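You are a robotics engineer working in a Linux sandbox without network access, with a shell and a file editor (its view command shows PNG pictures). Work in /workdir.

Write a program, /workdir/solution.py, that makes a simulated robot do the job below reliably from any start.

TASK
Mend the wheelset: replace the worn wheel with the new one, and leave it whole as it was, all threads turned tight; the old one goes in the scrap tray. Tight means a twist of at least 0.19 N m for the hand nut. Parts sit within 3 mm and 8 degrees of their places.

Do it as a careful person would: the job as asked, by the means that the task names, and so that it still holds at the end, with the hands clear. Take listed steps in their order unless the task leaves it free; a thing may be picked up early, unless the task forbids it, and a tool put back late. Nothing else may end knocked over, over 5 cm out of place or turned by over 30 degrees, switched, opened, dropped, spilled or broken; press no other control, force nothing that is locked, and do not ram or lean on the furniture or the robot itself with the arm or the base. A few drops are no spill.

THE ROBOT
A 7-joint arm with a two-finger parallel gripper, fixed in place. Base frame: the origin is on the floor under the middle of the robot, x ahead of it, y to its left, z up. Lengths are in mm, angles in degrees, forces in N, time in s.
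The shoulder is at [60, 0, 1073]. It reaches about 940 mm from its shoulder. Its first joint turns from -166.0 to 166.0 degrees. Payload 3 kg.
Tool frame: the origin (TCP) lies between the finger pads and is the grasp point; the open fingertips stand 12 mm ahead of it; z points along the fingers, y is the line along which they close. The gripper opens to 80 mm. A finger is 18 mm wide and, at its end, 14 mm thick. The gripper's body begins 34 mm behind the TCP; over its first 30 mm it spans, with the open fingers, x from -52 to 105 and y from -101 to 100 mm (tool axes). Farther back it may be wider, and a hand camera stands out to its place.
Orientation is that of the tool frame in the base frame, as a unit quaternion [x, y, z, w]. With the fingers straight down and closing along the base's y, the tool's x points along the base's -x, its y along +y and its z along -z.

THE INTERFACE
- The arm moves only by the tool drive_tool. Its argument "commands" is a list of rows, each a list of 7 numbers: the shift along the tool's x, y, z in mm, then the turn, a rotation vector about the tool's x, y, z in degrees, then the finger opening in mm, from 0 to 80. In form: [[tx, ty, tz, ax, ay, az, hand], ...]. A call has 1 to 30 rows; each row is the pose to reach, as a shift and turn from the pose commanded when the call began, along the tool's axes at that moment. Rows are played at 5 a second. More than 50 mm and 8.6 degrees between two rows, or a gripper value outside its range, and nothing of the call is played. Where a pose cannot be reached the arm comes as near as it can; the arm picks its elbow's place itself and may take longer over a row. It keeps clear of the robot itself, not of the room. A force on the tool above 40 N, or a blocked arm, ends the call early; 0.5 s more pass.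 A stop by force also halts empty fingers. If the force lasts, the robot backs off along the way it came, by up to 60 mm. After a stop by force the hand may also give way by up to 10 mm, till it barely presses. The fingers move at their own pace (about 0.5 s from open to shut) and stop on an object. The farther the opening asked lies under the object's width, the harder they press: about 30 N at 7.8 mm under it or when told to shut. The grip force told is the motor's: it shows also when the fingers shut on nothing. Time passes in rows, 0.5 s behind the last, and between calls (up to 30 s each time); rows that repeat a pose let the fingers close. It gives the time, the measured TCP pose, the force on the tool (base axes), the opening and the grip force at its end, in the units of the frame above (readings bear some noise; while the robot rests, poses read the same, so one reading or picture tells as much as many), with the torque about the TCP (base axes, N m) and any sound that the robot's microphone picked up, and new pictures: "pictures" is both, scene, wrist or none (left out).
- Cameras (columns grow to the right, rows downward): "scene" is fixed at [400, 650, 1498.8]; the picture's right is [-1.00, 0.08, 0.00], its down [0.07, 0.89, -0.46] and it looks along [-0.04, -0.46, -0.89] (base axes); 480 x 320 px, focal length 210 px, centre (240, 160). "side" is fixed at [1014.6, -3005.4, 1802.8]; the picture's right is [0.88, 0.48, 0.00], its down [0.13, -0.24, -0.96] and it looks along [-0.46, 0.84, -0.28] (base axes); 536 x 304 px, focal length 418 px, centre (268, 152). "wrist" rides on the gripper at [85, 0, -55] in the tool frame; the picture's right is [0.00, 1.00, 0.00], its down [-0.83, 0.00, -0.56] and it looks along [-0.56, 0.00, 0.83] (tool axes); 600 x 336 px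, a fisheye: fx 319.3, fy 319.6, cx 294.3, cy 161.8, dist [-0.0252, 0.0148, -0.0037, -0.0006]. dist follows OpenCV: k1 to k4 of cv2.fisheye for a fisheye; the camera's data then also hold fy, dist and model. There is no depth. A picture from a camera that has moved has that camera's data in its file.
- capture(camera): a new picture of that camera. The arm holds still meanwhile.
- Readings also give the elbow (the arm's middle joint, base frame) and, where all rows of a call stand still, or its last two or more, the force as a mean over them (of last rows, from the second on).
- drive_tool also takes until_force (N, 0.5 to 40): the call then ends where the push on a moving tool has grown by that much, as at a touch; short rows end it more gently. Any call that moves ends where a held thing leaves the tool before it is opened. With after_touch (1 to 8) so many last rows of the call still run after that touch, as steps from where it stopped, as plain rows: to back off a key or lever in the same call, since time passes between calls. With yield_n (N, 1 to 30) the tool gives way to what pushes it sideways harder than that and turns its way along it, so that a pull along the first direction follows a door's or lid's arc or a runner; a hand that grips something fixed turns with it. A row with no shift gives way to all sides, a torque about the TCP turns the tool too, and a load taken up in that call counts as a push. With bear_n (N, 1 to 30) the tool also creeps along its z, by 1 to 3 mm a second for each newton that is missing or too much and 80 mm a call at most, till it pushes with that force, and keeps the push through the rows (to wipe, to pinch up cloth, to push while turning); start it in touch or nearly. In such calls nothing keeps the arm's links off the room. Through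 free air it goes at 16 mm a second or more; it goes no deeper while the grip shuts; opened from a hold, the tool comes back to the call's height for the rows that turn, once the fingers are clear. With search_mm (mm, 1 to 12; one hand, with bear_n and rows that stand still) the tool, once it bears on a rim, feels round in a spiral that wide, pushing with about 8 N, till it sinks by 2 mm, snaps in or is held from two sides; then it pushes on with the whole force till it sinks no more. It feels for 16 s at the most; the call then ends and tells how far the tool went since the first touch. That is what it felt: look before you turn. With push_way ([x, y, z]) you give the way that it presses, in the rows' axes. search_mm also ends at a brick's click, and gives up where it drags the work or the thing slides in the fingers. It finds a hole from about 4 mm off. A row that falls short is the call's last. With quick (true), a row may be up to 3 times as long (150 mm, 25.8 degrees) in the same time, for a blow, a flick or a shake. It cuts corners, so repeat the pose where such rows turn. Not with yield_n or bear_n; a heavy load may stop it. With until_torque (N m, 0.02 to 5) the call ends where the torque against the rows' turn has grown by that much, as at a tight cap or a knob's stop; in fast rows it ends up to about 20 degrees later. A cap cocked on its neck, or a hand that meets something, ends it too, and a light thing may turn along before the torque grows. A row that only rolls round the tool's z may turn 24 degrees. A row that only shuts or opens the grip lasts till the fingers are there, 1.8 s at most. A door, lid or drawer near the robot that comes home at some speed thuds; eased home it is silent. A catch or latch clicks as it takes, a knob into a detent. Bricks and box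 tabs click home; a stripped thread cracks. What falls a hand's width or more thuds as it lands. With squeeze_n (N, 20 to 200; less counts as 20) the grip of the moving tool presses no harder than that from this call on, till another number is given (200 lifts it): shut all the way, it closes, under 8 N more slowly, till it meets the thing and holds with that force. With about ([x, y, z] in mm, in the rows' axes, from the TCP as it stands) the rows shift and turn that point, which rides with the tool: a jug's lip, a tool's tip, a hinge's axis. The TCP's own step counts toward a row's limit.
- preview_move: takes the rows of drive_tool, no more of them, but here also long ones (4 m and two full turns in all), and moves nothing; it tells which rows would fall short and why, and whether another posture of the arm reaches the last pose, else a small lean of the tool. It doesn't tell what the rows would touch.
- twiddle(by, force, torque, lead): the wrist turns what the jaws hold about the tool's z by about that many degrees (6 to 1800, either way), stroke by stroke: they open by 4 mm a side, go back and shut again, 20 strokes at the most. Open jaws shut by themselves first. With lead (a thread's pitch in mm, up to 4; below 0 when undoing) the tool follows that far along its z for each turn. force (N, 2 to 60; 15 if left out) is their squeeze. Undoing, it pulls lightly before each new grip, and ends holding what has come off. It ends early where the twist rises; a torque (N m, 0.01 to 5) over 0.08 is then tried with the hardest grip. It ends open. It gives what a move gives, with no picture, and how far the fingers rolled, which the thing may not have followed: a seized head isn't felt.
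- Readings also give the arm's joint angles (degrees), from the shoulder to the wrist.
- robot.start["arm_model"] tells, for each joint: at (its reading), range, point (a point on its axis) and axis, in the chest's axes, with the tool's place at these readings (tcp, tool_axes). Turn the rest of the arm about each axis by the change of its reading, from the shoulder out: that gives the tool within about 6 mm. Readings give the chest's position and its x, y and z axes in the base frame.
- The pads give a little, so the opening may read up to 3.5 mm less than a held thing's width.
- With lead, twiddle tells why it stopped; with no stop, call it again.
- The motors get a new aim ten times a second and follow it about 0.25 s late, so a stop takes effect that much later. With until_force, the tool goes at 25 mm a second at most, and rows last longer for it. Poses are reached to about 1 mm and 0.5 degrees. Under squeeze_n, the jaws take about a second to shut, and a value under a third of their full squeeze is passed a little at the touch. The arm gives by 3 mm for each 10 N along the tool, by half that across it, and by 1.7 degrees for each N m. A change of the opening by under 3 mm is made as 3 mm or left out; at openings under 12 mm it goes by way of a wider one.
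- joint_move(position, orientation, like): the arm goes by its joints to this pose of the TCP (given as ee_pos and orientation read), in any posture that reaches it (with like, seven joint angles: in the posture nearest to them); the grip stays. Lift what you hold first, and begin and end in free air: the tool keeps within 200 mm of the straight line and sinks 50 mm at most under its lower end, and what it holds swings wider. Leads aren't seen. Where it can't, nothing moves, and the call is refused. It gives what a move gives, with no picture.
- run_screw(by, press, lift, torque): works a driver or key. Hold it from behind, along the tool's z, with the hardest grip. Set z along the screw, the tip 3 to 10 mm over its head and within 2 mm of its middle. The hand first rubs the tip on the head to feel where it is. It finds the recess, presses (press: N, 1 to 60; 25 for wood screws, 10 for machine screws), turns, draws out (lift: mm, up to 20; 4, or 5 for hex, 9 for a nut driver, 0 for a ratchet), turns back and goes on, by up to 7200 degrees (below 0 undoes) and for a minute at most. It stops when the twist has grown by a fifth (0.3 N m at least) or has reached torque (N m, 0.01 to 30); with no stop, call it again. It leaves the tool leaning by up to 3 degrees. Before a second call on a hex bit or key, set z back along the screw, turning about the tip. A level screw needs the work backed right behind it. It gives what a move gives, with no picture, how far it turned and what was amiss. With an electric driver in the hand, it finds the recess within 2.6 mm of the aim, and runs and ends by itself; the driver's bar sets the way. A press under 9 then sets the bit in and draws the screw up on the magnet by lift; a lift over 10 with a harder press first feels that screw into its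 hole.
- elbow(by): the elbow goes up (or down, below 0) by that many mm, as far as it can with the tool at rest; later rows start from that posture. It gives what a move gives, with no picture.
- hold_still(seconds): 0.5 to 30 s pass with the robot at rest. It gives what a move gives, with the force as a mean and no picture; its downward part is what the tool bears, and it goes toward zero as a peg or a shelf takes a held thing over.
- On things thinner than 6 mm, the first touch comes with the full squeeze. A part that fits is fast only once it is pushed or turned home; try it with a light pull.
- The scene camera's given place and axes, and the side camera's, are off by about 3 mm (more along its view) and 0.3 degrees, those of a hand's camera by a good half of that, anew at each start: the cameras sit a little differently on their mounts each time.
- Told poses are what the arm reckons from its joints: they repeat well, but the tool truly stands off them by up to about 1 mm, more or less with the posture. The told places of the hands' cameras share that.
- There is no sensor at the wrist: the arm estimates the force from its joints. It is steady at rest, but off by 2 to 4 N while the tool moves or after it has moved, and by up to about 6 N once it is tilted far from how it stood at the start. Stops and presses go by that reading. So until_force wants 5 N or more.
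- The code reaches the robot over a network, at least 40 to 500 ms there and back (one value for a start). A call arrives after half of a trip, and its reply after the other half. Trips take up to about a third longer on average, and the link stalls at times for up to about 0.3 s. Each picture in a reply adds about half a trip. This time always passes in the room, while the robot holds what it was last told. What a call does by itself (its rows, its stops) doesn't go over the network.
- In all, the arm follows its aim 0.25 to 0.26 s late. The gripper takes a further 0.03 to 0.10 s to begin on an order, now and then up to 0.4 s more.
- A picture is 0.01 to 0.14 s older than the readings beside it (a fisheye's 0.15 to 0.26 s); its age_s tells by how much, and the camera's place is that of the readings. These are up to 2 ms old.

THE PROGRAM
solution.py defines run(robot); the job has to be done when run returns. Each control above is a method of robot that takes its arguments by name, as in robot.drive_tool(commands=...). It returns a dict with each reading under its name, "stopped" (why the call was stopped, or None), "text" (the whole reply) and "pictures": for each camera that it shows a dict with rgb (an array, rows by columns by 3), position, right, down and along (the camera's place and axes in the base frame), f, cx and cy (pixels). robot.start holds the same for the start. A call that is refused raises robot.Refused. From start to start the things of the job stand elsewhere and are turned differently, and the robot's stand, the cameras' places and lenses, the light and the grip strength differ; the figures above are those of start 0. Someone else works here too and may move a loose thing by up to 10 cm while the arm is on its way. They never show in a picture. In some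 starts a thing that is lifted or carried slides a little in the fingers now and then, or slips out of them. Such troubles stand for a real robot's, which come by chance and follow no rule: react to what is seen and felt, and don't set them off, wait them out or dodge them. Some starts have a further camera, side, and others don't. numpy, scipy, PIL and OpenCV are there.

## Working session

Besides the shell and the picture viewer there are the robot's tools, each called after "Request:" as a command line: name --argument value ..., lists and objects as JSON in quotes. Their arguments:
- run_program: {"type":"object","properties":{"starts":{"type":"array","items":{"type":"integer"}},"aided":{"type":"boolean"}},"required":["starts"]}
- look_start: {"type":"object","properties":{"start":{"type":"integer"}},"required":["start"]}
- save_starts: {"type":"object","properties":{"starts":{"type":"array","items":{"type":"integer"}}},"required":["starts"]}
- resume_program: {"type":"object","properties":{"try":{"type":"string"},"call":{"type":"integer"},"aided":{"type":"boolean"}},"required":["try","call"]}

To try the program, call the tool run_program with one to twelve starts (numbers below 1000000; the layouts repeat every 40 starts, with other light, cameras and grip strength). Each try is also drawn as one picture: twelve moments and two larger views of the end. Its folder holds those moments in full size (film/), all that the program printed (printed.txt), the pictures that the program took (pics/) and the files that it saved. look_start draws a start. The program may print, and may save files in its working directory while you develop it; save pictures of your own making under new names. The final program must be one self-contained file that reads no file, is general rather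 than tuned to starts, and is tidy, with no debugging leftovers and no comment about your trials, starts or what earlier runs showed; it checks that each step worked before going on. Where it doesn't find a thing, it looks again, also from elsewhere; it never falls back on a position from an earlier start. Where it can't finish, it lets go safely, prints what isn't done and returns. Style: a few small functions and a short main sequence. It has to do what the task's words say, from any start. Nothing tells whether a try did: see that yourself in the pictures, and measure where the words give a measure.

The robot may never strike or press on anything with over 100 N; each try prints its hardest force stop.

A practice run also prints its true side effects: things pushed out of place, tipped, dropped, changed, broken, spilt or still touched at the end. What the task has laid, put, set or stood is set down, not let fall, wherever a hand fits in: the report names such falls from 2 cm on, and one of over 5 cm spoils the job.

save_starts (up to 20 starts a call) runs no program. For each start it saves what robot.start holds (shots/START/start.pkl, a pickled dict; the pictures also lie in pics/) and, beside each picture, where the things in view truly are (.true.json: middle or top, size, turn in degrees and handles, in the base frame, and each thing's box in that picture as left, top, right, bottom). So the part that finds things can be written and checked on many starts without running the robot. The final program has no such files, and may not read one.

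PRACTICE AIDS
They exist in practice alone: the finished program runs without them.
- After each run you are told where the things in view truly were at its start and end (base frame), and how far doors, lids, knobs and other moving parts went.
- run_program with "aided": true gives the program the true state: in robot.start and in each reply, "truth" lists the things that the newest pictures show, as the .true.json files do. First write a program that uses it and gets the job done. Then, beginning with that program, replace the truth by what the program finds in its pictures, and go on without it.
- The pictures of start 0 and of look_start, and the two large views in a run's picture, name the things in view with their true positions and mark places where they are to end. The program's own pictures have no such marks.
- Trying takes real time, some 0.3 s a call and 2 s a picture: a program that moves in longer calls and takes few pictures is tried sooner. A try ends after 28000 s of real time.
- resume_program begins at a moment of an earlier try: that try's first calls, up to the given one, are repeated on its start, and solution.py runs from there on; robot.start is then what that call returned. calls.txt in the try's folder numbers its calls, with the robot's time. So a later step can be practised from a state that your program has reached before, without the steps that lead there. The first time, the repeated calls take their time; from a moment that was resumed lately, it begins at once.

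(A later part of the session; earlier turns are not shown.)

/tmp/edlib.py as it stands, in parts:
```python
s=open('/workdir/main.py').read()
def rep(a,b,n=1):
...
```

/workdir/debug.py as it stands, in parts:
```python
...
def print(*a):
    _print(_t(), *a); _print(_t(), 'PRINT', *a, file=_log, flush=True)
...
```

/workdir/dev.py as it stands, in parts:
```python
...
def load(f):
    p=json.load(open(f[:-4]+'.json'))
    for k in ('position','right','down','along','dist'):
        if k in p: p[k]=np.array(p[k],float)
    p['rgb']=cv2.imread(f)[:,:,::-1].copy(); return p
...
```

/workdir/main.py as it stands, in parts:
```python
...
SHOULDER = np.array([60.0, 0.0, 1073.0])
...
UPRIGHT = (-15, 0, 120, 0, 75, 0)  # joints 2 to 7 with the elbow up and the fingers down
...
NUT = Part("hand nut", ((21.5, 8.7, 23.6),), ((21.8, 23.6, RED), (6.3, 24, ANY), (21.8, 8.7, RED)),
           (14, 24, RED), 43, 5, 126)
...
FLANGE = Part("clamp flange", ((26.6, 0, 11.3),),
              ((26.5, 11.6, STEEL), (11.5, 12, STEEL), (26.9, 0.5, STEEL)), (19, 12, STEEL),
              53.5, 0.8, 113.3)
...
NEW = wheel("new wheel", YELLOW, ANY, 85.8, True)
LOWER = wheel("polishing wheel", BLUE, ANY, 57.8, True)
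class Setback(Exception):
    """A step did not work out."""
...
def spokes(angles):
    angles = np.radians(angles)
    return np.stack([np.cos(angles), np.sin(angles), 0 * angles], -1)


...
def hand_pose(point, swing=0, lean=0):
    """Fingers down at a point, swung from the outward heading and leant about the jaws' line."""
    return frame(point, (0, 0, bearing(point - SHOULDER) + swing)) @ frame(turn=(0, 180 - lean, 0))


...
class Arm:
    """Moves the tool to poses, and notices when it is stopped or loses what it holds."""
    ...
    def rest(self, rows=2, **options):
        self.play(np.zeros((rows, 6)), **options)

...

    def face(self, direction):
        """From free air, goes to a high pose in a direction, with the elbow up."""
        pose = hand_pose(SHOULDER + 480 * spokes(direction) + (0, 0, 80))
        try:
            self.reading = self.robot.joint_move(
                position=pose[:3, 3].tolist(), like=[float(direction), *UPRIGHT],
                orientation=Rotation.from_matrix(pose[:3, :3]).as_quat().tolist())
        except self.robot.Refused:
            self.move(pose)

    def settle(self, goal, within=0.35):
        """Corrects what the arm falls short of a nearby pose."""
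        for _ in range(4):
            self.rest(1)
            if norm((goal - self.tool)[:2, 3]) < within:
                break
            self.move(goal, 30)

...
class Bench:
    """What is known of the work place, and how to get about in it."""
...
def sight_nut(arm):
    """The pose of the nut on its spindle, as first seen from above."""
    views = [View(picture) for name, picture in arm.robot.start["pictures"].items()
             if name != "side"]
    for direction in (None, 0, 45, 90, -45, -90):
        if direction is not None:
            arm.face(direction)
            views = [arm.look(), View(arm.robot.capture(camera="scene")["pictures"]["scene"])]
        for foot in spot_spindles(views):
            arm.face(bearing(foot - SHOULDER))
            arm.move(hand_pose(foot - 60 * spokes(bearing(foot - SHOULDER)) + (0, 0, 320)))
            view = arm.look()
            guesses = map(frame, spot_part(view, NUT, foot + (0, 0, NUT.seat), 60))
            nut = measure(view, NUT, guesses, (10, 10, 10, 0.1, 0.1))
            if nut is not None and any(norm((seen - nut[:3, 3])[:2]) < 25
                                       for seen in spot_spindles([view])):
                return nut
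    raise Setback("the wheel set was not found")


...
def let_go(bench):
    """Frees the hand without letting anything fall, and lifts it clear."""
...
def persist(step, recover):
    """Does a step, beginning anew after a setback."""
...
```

Request:
run_program --starts '[103]' --aided true

```text
start 103: the program ran to its end; ended at 19 s after 18 calls; force stops 0; side effects: none; picture: runs/030_start103/film.png
truly, at the start (base frame, mm): roughing wheel middle [190.0, 723.0, 784.0], turned 0.0 degrees; polishing wheel middle [190.0, 723.0, 812.0], turned 0.0 degrees; new wheel middle [47.0, 656.0, 754.0], turned -85.0 degrees; clamp flange middle [190.0, 723.0, 859.0], turned 0.0 degrees; hand nut middle [190.0, 723.0, 878.0], turned 0.0 degrees; worn wheel middle [190.0, 723.0, 840.0], turned 0.0 degrees; scrap tray top [347.0, 768.0, 744.0], turned -180.0 degrees; teal mailer right front ear middle [-245.0, 568.0, 741.0], turned to -0.0 degrees (shut 90.0, open 0.0); spray carton middle [-80.0, 598.0, 751.0], turned 90.0 degrees
truly, at the end (base frame, mm): roughing wheel middle [190.0, 723.0, 784.0], turned 0.0 degrees; polishing wheel middle [190.0, 723.0, 812.0], turned 0.0 degrees; new wheel middle [47.0, 656.0, 754.0], turned -85.0 degrees; clamp flange middle [190.0, 723.0, 859.0], turned 0.0 degrees; hand nut middle [190.0, 723.0, 878.0], turned 0.0 degrees; worn wheel middle [190.0, 723.0, 840.0], turned 0.0 degrees; scrap tray top [347.0, 768.0, 744.0], turned -180.0 degrees; teal mailer right front ear middle [-245.0, 568.0, 741.0], turned to -0.0 degrees (shut 90.0, open 0.0); spray carton middle [-80.0, 598.0, 751.0], turned 90.0 degrees
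truly, parts that move: teal mailer right front ear turns from 90 (shut) to 0 (open) degrees: -0 at the start, -0 to -0 on the way, -0 at the end; teal mailer front wall turns from 90 (shut) to 0 (open) degrees: 0 at the start, 0 to 0 on the way, 0 at the end; teal mailer right inner wall turns from 90 (shut) to 0 (open) degrees: 0 at the start, 0 to 0 on the way, 0 at the end; teal mailer right wall top turns from 90 (shut) to 0 (open) degrees: 0 at the start, 0 to 0 on the way, 0 at the end; teal mailer right outer wall turns from 90 (shut) to 0 (open) degrees: -0 at the start, -0 to -0 on the way, -0 at the end
start [-171.1  372.7 1108.7] [ 58 -37  53 132  30  74  96] elbow [ -77  -95 1353] None
up100 [-170.9  372.8 1208.7] [ 57 -37  47 119  26  87  97] elbow [ -71  -92 1357] None
  refused it found no way there; nothing moved
  home [-171.2  372.8 1108.4] [ 58 -37  53 132  30  74  96] elbow [ -78  -96 1353] None
up200 setback the arm fell short of a pose
up200 [-171.   372.5 1251.7] [ 18 -70  48 108  53 118  73] elbow [-224  -31 1231] None
  refused it found no way there; nothing moved
  home [-170.9  372.7 1109. ] [ 58 -37  53 132  30  74  96] elbow [ -78  -97 1353] None
in80 setback the arm fell short of a pose
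in80 [-150.1  338.9 1109. ] [ 63 -44  48 139  32  76  93] elbow [ -75 -135 1336] None
  refused it found no way there; nothing moved
  home [-170.9  372.6 1108.1] [ 58 -37  53 133  30  74  96] elbow [ -78  -96 1351] None
in80 up100 setback the arm fell short of a pose
in80 up100 [-145.   332.1 1168.6] [ 21 -87  47 127  59 120  64] elbow [-254  -57 1143] None
  refused it found no way there; nothing moved
  home [-171.   372.8 1108.8] [ 58 -37  53 132  30  74  96] elbow [ -79  -97 1351] None
down80 [-171.3  371.7 1028.6] [ 51 -40  65 139  39  65  91] elbow [-109  -91 1337] None
  refused it found no way there; nothing moved
  home [-170.8  372.9 1108.9] [ 58 -37  53 133  31  73  95] elbow [ -77  -97 1353] None
left100 [-256.9  320.1 1108.7] [ 63 -41  59 130  35  76 105] elbow [ -83 -127 1338] None
  refused it found no way there; nothing moved
  home [-170.8  372.8 1108.5] [ 58 -37  53 133  31  74  95] elbow [ -77  -97 1353] None
```

```bash
cd /workdir && ls runs/030_start103/film runs/030_start103/pics; cat runs/030_start103/pics/000_scene.json | head -c 600; python3 - <<'E'
import cv2,glob,numpy as np
fs=sorted(glob.glob('/workdir/runs/030_start103/film/*'))
a=cv2.imread(fs[0]); print(a.shape)
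s=cv2.imread('/workdir/runs/030_start103/pics/000_side.png')
a=cv2.resize(a,(720,480))
import json
j=json.load(open('/workdir/runs/030_start103/pics/000_side.json'))
P=np.array([0,100,1200])-j['position']; z=P@j['along']; u=j['cx']+j['f']*(P@j['right'])/z; v=j['cy']+j['f']*(P@j['down'])/z
print(j,u,v)
u,v=int(u),int(v)
c=s[max(v-70,0):v+70,max(u-105,0):u+105]
cv2.imwrite('/workdir/v/a.png',np.hstack([a,cv2.resize(c,(720,480),interpolation=cv2.INTER_CUBIC)]))
E
```

```text
runs/030_start103/film:
00_0s.png
01_0s.png
02_6s.png
03_6s.png
04_6s.png
05_12s.png
06_12s.png
07_18s.png
08_18s.png
09_18s.png
10_19s.png
11_19s.png

runs/030_start103/pics:
000_scene.json
000_scene.png
000_side.json
000_side.png
000_wrist.json
000_wrist.png
{"position": [50.0, 650.0, 1498.8], "right": [-0.9227, 0.3854, 0.0], "down": [0.3581, 0.8573, -0.3699], "along": [-0.1426, -0.3413, -0.9291], "f": 171.3, "cx": 240.0, "cy": 160.0, "age_s": 0.066}(400, 640, 3)
{'position': [-577.6, 869.2, 1554.3], 'right': [-0.4541, -0.8909, 0.0], 'down': [-0.4242, 0.2162, -0.8794], 'along': [0.7835, -0.3994, -0.4761], 'f': 225.3, 'cx': 268.0, 'cy': 152.0, 'age_s': 0.07} 370.64429190184666 127.79502045510651
```

View /workdir/v/a.png

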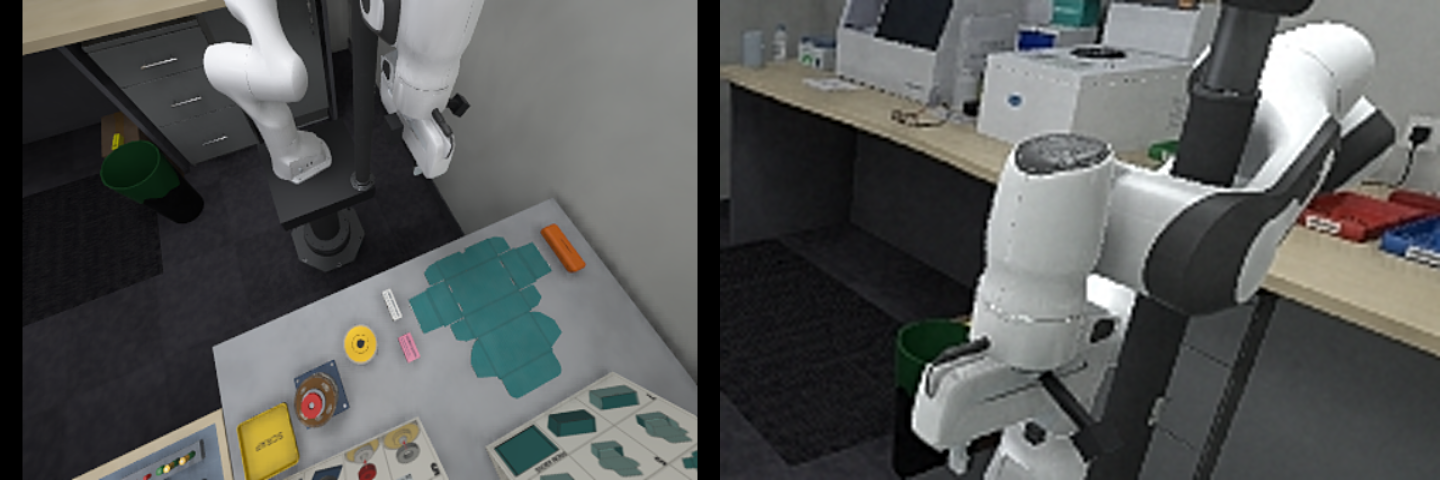

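```bash
cd /workdir && cat t7.py | head -30; cat > exp.py <<'E'


np.set_printoptions(suppress=True, precision=1, linewidth=200)
def run(robot):
    arm = Arm(robot)
    def st(tag):
        r = arm.reading
        print(tag, round(r["clock"], 1), np.array(r["ee_pos"]), np.int32(r["joint angles"]), 'elbow', np.int32(r["elbow"]), r["stopped"])
    def jm(direction, r=480, z=80, lean=0, like=None):
        pose = hand_pose(SHOULDER + r * spokes(direction) + (0, 0, z), 0, lean)
        k = {} if like is None else dict(like=[float(x) for x in like])
        try:
            arm.reading = robot.joint_move(position=pose[:3, 3].tolist(),
                orientation=Rotation.from_matrix(pose[:3, :3]).as_quat().tolist(), **k)
            st(f'  JM OK {direction, r, z, lean} z axis {pose[:3,2]}'); return True
        except robot.Refused as e:
            print('  refused', (direction, r, z, lean), pose[:3, 2], str(e)[:150]); return False
    st('start')
    for a in [(180, 150, 800, 150), (180, 250, 700, 120), (170, 300, 550, 80), (160, 350, 350, 40), (160, 330, 150, 0)]:
        if jm(*a): break
    for a in [(180, 150, 800, 150), (180, 250, 700, 120), (170, 300, 550, 80), (160, 350, 350, 40)]:
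        if jm(*a): break
    for a in [(0, 480, 80, 0, (0, *UPRIGHT)), (0, 300, 550, 80, (0, *UPRIGHT)), (0, 150, 800, 150, (0, *UPRIGHT)), (180, 150, 800, 150)]:
        if jm(*a): break
    for a in [(0, 480, 80, 0, (0, *UPRIGHT)), (0, 300, 550, 80, (0, *UPRIGHT)), (0, 150, 800, 150, (0, *UPRIGHT))]:
        if jm(*a): break
    jm(80, like=(80, *UPRIGHT))
E
cat main.py exp.py > solution.py
```

```text
import pickle,numpy as np
from scipy.spatial.transform import Rotation as R
np.set_printoptions(suppress=True,precision=0,linewidth=200)
s=pickle.load(open('shots/103/start.pkl','rb')); m=s['arm_model']; print(m['range'], list(s), s['text'][-400:])
for n in (23,63,143,208,235,7):
    print(n,pickle.load(open(f'shots/{n}/start.pkl','rb'))['arm_model']['range'])
def fk(j):
    P=np.array(m['point']+[m['tcp']]); A=np.array(m['axis'])
    for i in range(7):
        r=R.from_rotvec(A[i]*np.radians(j[i]-m['at'][i]))
        P[i+1:]=P[i]+r.apply(P[i+1:]-P[i])
        if i<6: A[i+1:]=r.apply(A[i+1:])
    return P+(0,0,1073)
for j in ([62,-34,51,133,27,72,0],[58,-38,51,134,30,74,94],[51,-44,53,135,35,77,87],[46,-49,54,136,39,80,81],[32,-49,73,123,47,79,-35],[18,-52,81,111,52,83,-34],[2,-59,88,92,59,90,-32],[-6,-80,71,92,79,107,-38],[8,-86,55,127,64,115,-54],[-8,-82,65,117,71,107,12]):
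    print(fk(j)[[2,3,4,6]].ravel())
```

Request:
run_program --starts '[103]' --aided true

```text
start 103: the program ran to its end; ended at 15 s after 5 calls; force stops 0; side effects: none; picture: runs/031_start103/film.png
truly, at the start (base frame, mm): roughing wheel middle [190.0, 723.0, 784.0], turned 0.0 degrees; polishing wheel middle [190.0, 723.0, 812.0], turned 0.0 degrees; new wheel middle [47.0, 656.0, 754.0], turned -85.0 degrees; clamp flange middle [190.0, 723.0, 859.0], turned 0.0 degrees; hand nut middle [190.0, 723.0, 878.0], turned 0.0 degrees; worn wheel middle [190.0, 723.0, 840.0], turned 0.0 degrees; scrap tray top [347.0, 768.0, 744.0], turned -180.0 degrees; teal mailer right front ear middle [-245.0, 568.0, 741.0], turned to -0.0 degrees (shut 90.0, open 0.0); spray carton middle [-80.0, 598.0, 751.0], turned 90.0 degrees
truly, at the end (base frame, mm): roughing wheel middle [190.0, 723.0, 784.0], turned 0.0 degrees; polishing wheel middle [190.0, 723.0, 812.0], turned 0.0 degrees; new wheel middle [47.0, 656.0, 754.0], turned -85.0 degrees; clamp flange middle [190.0, 723.0, 859.0], turned 0.0 degrees; hand nut middle [190.0, 723.0, 878.0], turned 0.0 degrees; worn wheel middle [190.0, 723.0, 840.0], turned 0.0 degrees; scrap tray top [347.0, 768.0, 744.0], turned -180.0 degrees
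truly, parts that move: teal mailer right front ear turns from 90 (shut) to 0 (open) degrees: -0 at the start, -0 to -0 on the way, -0 at the end
start 0.0 [-171.1  372.7 1108.7] [ 58 -37  53 132  30  74  96] elbow [ -77  -95 1353] None
  JM OK (180, 150, 800, 150) z axis [-0.5  0.   0.9] 4.8 [ -89.5   -0.3 1873.4] [145 -39  -2  90 -37 -31  65] elbow [ 174  -75 1368] None
  JM OK (180, 150, 800, 150) z axis [-0.5  0.   0.9] 5.6 [ -89.9   -0.2 1873.3] [145 -39  -2  90 -37 -31  65] elbow [ 175  -75 1370] None
  JM OK (0, 480, 80, 0) z axis [ 0.  0. -1.] 10.9 [ 539.9    0.1 1153.3] [  0 -14   0 122   0  72   0] elbow [  61    0 1400] None
  JM OK (0, 480, 80, 0) z axis [ 0.  0. -1.] 11.7 [ 539.9    0.1 1153.2] [  0 -14   0 122   0  72   0] elbow [  61    0 1400] None
  JM OK (80, 480, 80, 0) z axis [ 0.  0. -1.] 14.8 [ 143.   473.1 1152.5] [ 77 -14   2 122   0  72   0] elbow [  57    1 1399] None
```

```bash
cd /workdir && cat /tmp/edlib.py; python3 - <<'E'
import re
s=open('/workdir/main.py').read()
old=s[s.index("    def face(self, direction):"):s.index("    def settle(self")]
new='''    def repose(self, pose, **options):
        """Goes by the joints to a pose in free air, and tells whether there was a way."""
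        try:
            self.reading = self.robot.joint_move(
                position=pose[:3, 3].tolist(),
                orientation=Rotation.from_matrix(pose[:3, :3]).as_quat().tolist(), **options)
        except self.robot.Refused:
            return False
        if self.reading["stopped"]:
            raise Setback(self.reading["stopped"])
        return True

    def face(self, direction):
        """Goes to a high pose with the elbow up; over the top if the camera mast bars the way."""
        def upright(toward):
            return self.repose(hand_pose(SHOULDER + 480 * spokes(toward) + (0, 0, 80)),
                               like=[float(toward), *UPRIGHT])

        overhead = hand_pose(SHOULDER + (-150, 0, 800), lean=150)
        if not (upright(direction) or self.repose(overhead) and upright(0) and upright(direction)):
            raise Setback("the arm finds no way round its stand")

'''
s=s.replace(old,new).replace("(None, 0, 45, 90, -45, -90)","(None, 90, 45, 0, -45, -90)")
open('/workdir/main.py','w').write(s)
E
grep -n "FOOT\|PRINT\|KEY\|>> \(take\|park\|screw\)" runs/019_start111/log.txt | cut -c1-160 | head -40; cat edge.py
```

```text
s=open('/workdir/main.py').read()
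def rep(a,b,n=1):
    global s
    assert s.count(a)>=1, a
    assert n==0 or s.count(a)==n, (s.count(a),a)
    s=s.replace(a,b)
def between(a,b,new):
    global s
    i=s.index(a); j=s.index(b,i)
    s=s[:i]+new+s[j:]
def save(): open('/workdir/main.py','w').write(s)
38:  35.7   FOOT [390.51 622.37 740.5 ] shift [ 83.59   0.46 -56.01]
39:  35.7 >> take hand nut
128: 154.0 >> park
149: 170.3 >> take clamp flange
180: 195.1 >> park
207: 217.5 >> take worn wheel
275: 273.6   KEY -90.65994586507956
276: 273.6 >> take new wheel
326: 322.2 >> take clamp flange
375: 365.8 >> take hand nut
407: 390.5 >> screw_on
410: 392.6 PRINT trying again: the hand nut slipped out of the fingers
415: 395.6 >> take hand nut
446: 419.9 >> screw_on
449: 421.2 PRINT trying again: the hand nut slipped out of the fingers
454: 424.8 >> take hand nut
529: 480.1 >> take upturned nut
593: 529.5 PRINT trying again: the upturned nut was not found
597: 533.0 >> take hand nut
672: 587.0 >> take upturned nut
736: 634.7 PRINT trying again: the upturned nut was not found
740: 638.7 >> take hand nut
815: 691.3 >> take upturned nut
884: 749.4 PRINT trying again: the upturned nut was not found
888: 753.1 >> take hand nut
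963: 808.0 >> take upturned nut
1027: 856.9 PRINT trying again: the upturned nut was not found
1031: 861.1 >> take hand nut
1106: 915.4 >> take upturned nut
1175: 972.7 PRINT trying again: the upturned nut was not found
1179: 977.0 PRINT stopped: gave up on the hand nut; not done: put on the hand nut

# ======== practice: stands the nut on its edge, then fetches it
def run(robot):
    arm = Arm(robot)
    bench = Bench(arm, find_spindle(arm))
    persist(partial(take_off, bench, NUT), partial(let_go, bench))
    for k in range(2):
        place = bench.last_seen[NUT]
        take(bench, NUT, leans=[-52])
        tools = [hand_pose(place + (0, 0, 33), swing, 34) for swing in range(*SWING, 5)]
        bench.descend(raised(bench.easiest(tools), 35))
        arm.move(raised(arm.tool, -50), 10, until_force=7)
        arm.fingers(70); arm.rise(40)
        let_go(bench)
        print([t for t in arm.look().arm.reading['truth'] if t['name'] == 'hand nut'])
        print('tipped', tip_over(bench))
        persist(partial(take_off, bench, NUT), partial(let_go, bench))
    let_go(bench)
```

```bash
cd /workdir && grep -n " 42[0-9]\.[0-9] s" runs/019_start111/calls.txt; cat > exp.py <<'E'


def run(robot):
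    arm = Arm(robot)
    arm.camera[:3, 3] = [83.59, 0.46, -56.01]
    bench = Bench(arm, np.array([390.51, 622.37, 740.5]))
    bench.key = -90.66; bench.mounted = {LOWER, NEW, FLANGE}; bench.last_seen[NUT] = None
    arm.rest(1)
    try:
        persist(partial(put_on, bench, NUT), partial(let_go, bench))
        print('done')
    except Setback as e: print('failed', e)
    let_go(bench)
E
cat main.py debug.py exp.py > solution.py; ls runs/019_start111/pics | grep -E "^2[5-7].*png"
```

```text
256:256 421.2 s drive_tool
257:257 422.3 s drive_tool
258:258 423.9 s drive_tool
259:259 424.8 s drive_tool
260:260 426.1 s drive_tool
261:261 428.3 s drive_tool
262:262 429.4 s drive_tool
250_wrist.png
257_wrist.png
261_wrist.png
263_wrist.png
267_wrist.png
268_wrist.png
272_wrist.png
```

Request:
resume_program --try "019_start111" --call 261

```text
start 111: the program crashed; ended at 428 s after 0 calls; force stops 0; side effects: none; picture: runs/032_start111/film.png
truly, at the start (base frame, mm): roughing wheel middle [390.0, 623.0, 784.0], turned 0.0 degrees; polishing wheel middle [390.0, 623.0, 812.0], turned 0.0 degrees; new wheel middle [231.0, 660.0, 754.0], turned -158.0 degrees; clamp flange middle [390.0, 623.0, 859.0], turned 0.0 degrees; hand nut middle [390.0, 623.0, 878.0], turned 0.0 degrees; worn wheel middle [390.0, 623.0, 840.0], turned 0.0 degrees; scrap tray top [547.0, 668.0, 744.0], turned -180.0 degrees; teal mailer right front ear middle [-45.0, 468.0, 741.0], turned to -0.0 degrees (shut 90.0, open 0.0); teal mailer right outer wall middle [-35.0, 555.0, 741.0], turned to -0.0 degrees (shut 90.0, open 0.0); teal mailer right wall top middle [0.0, 555.0, 741.0], turned to 0.0 degrees (shut 90.0, open 0.0); teal mailer right inner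 wall middle [34.0, 555.0, 741.0], turned to 0.0 degrees (shut 90.0, open 0.0); spray carton middle [120.0, 498.0, 751.0], turned 90.0 degrees; teal mailer front wall middle [-170.0, 467.0, 741.0], turned to 0.0 degrees (shut 90.0, open 0.0); teal mailer middle [-170.0, 555.0, 741.0], turned 0.0 degrees; teal mailer right back ear middle [-45.0, 642.0, 741.0], turned to 0.0 degrees (shut 90.0, open 0.0); cloth carton middle [122.0, 618.0, 749.0], turned 90.0 degrees
truly, at the end (base frame, mm): roughing wheel middle [390.0, 623.0, 784.0], turned 0.0 degrees; polishing wheel middle [390.0, 623.0, 812.0], turned 0.0 degrees; new wheel middle [391.0, 623.0, 840.0], turned 0.0 degrees; clamp flange middle [390.0, 624.0, 859.0], turned -33.0 degrees; hand nut middle [467.0, 483.0, 761.0], turned -74.0 degrees; worn wheel middle [542.0, 663.0, 758.0], turned 115.0 degrees; scrap tray top [547.0, 668.0, 744.0], turned -180.0 degrees; scrap tray middle [547.0, 668.0, 750.0], turned 0.0 degrees; battery middle [725.0, 617.0, 768.0], turned 0.0 degrees; spray carton middle [120.0, 498.0, 751.0], turned 90.0 degrees; battery middle [760.0, 617.0, 768.0], turned 0.0 degrees; lens stop middle [720.0, 692.0, 762.0], turned 0.0 degrees; cloth carton middle [122.0, 618.0, 749.0], turned 90.0 degrees
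truly, parts that move: teal mailer right front ear turns from 90 (shut) to 0 (open) degrees: -0 at the start, -0 to -0 on the way, -0 at the end; teal mailer right outer wall turns from 90 (shut) to 0 (open) degrees: -0 at the start, -0 to -0 on the way, -0 at the end; teal mailer right wall top turns from 90 (shut) to 0 (open) degrees: 0 at the start, 0 to 0 on the way, 0 at the end; teal mailer right inner wall turns from 90 (shut) to 0 (open) degrees: 0 at the start, 0 to 0 on the way, 0 at the end; teal mailer front wall turns from 90 (shut) to 0 (open) degrees: 0 at the start, 0 to 0 on the way, 0 at the end; teal mailer right back ear turns from 90 (shut) to 0 (open) degrees: 0 at the start, 0 to 0 on the way, 0 at the end; teal mailer right lid wing turns from 90 (shut) to 0 (open) degrees: 0 at the start, 0 to 0 on the way, 0 at the end; teal mailer lid turns from 90 (shut) to 0 (open) degrees: -0 at the start, -0 to -0 on the way, -0 at the end
Traceback (most recent call last):
  File "solution.py", line 1201, in run
    arm = Arm(robot)
  File "solution.py", line 406, in __init__
    self.camera = inv(self.tool) @ camera_pose(robot.start["pictures"]["wrist"])
                                               ~~~~~~~~~~~~~~~~~~~~~~~^^^^^^^^^
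KeyError: 'wrist'
```

```bash
cd /workdir && sed -i 's/^    arm = Arm(robot)/    robot.start = robot.drive_tool(commands=[[0,0,0,0,0,0,80]]*2, pictures="wrist")\n    arm = Arm(robot)/' exp.py && cat main.py debug.py exp.py > solution.py
```

```text
(no output)
```

Request:
resume_program --try "019_start111" --call 261

```text
start 111: the program ran to its end; ended at 691 s after 133 calls; force stops 0; side effects: none; picture: runs/033_start111/film.png
truly, at the start (base frame, mm): roughing wheel middle [390.0, 623.0, 784.0], turned 0.0 degrees; polishing wheel middle [390.0, 623.0, 812.0], turned 0.0 degrees; new wheel middle [231.0, 660.0, 754.0], turned -158.0 degrees; clamp flange middle [390.0, 623.0, 859.0], turned 0.0 degrees; hand nut middle [390.0, 623.0, 878.0], turned 0.0 degrees; worn wheel middle [390.0, 623.0, 840.0], turned 0.0 degrees; scrap tray top [547.0, 668.0, 744.0], turned -180.0 degrees; teal mailer right front ear middle [-45.0, 468.0, 741.0], turned to -0.0 degrees (shut 90.0, open 0.0); teal mailer right outer wall middle [-35.0, 555.0, 741.0], turned to -0.0 degrees (shut 90.0, open 0.0); teal mailer right wall top middle [0.0, 555.0, 741.0], turned to 0.0 degrees (shut 90.0, open 0.0); teal mailer right inner wall middle [34.0, 555.0, 741.0], turned to 0.0 degrees (shut 90.0, open 0.0); spray carton middle [120.0, 498.0, 751.0], turned 90.0 degrees; teal mailer front wall middle [-170.0, 467.0, 741.0], turned to 0.0 degrees (shut 90.0, open 0.0); teal mailer middle [-170.0, 555.0, 741.0], turned 0.0 degrees; teal mailer right back ear middle [-45.0, 642.0, 741.0], turned to 0.0 degrees (shut 90.0, open 0.0); cloth carton middle [122.0, 618.0, 749.0], turned 90.0 degrees
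truly, at the end (base frame, mm): roughing wheel middle [390.0, 623.0, 784.0], turned 0.0 degrees; polishing wheel middle [390.0, 623.0, 812.0], turned 0.0 degrees; new wheel middle [391.0, 623.0, 840.0], turned 0.0 degrees; clamp flange middle [390.0, 624.0, 859.0], turned -33.0 degrees; hand nut middle [390.0, 623.0, 878.0], turned 97.0 degrees; worn wheel middle [542.0, 663.0, 758.0], turned 115.0 degrees; scrap tray top [547.0, 668.0, 744.0], turned -180.0 degrees; spray carton middle [120.0, 498.0, 751.0], turned 90.0 degrees
truly, parts that move: teal mailer right front ear turns from 90 (shut) to 0 (open) degrees: -0 at the start, -0 to -0 on the way, -0 at the end; teal mailer right outer wall turns from 90 (shut) to 0 (open) degrees: -0 at the start, -0 to -0 on the way, -0 at the end; teal mailer right wall top turns from 90 (shut) to 0 (open) degrees: 0 at the start, 0 to 0 on the way, 0 at the end; teal mailer right inner wall turns from 90 (shut) to 0 (open) degrees: 0 at the start, 0 to 0 on the way, 0 at the end; teal mailer front wall turns from 90 (shut) to 0 (open) degrees: 0 at the start, 0 to 0 on the way, 0 at the end; teal mailer right back ear turns from 90 (shut) to 0 (open) degrees: 0 at the start, 0 to 0 on the way, 0 at the end; teal mailer right lid wing turns from 90 (shut) to 0 (open) degrees: 0 at the start, 0 to 0 on the way, 0 at the end
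 683.7 done
```

```bash
cd /workdir && cp main.py main_v6.py && cat main.py debug.py > solution.py
```

```text
(no output)
```

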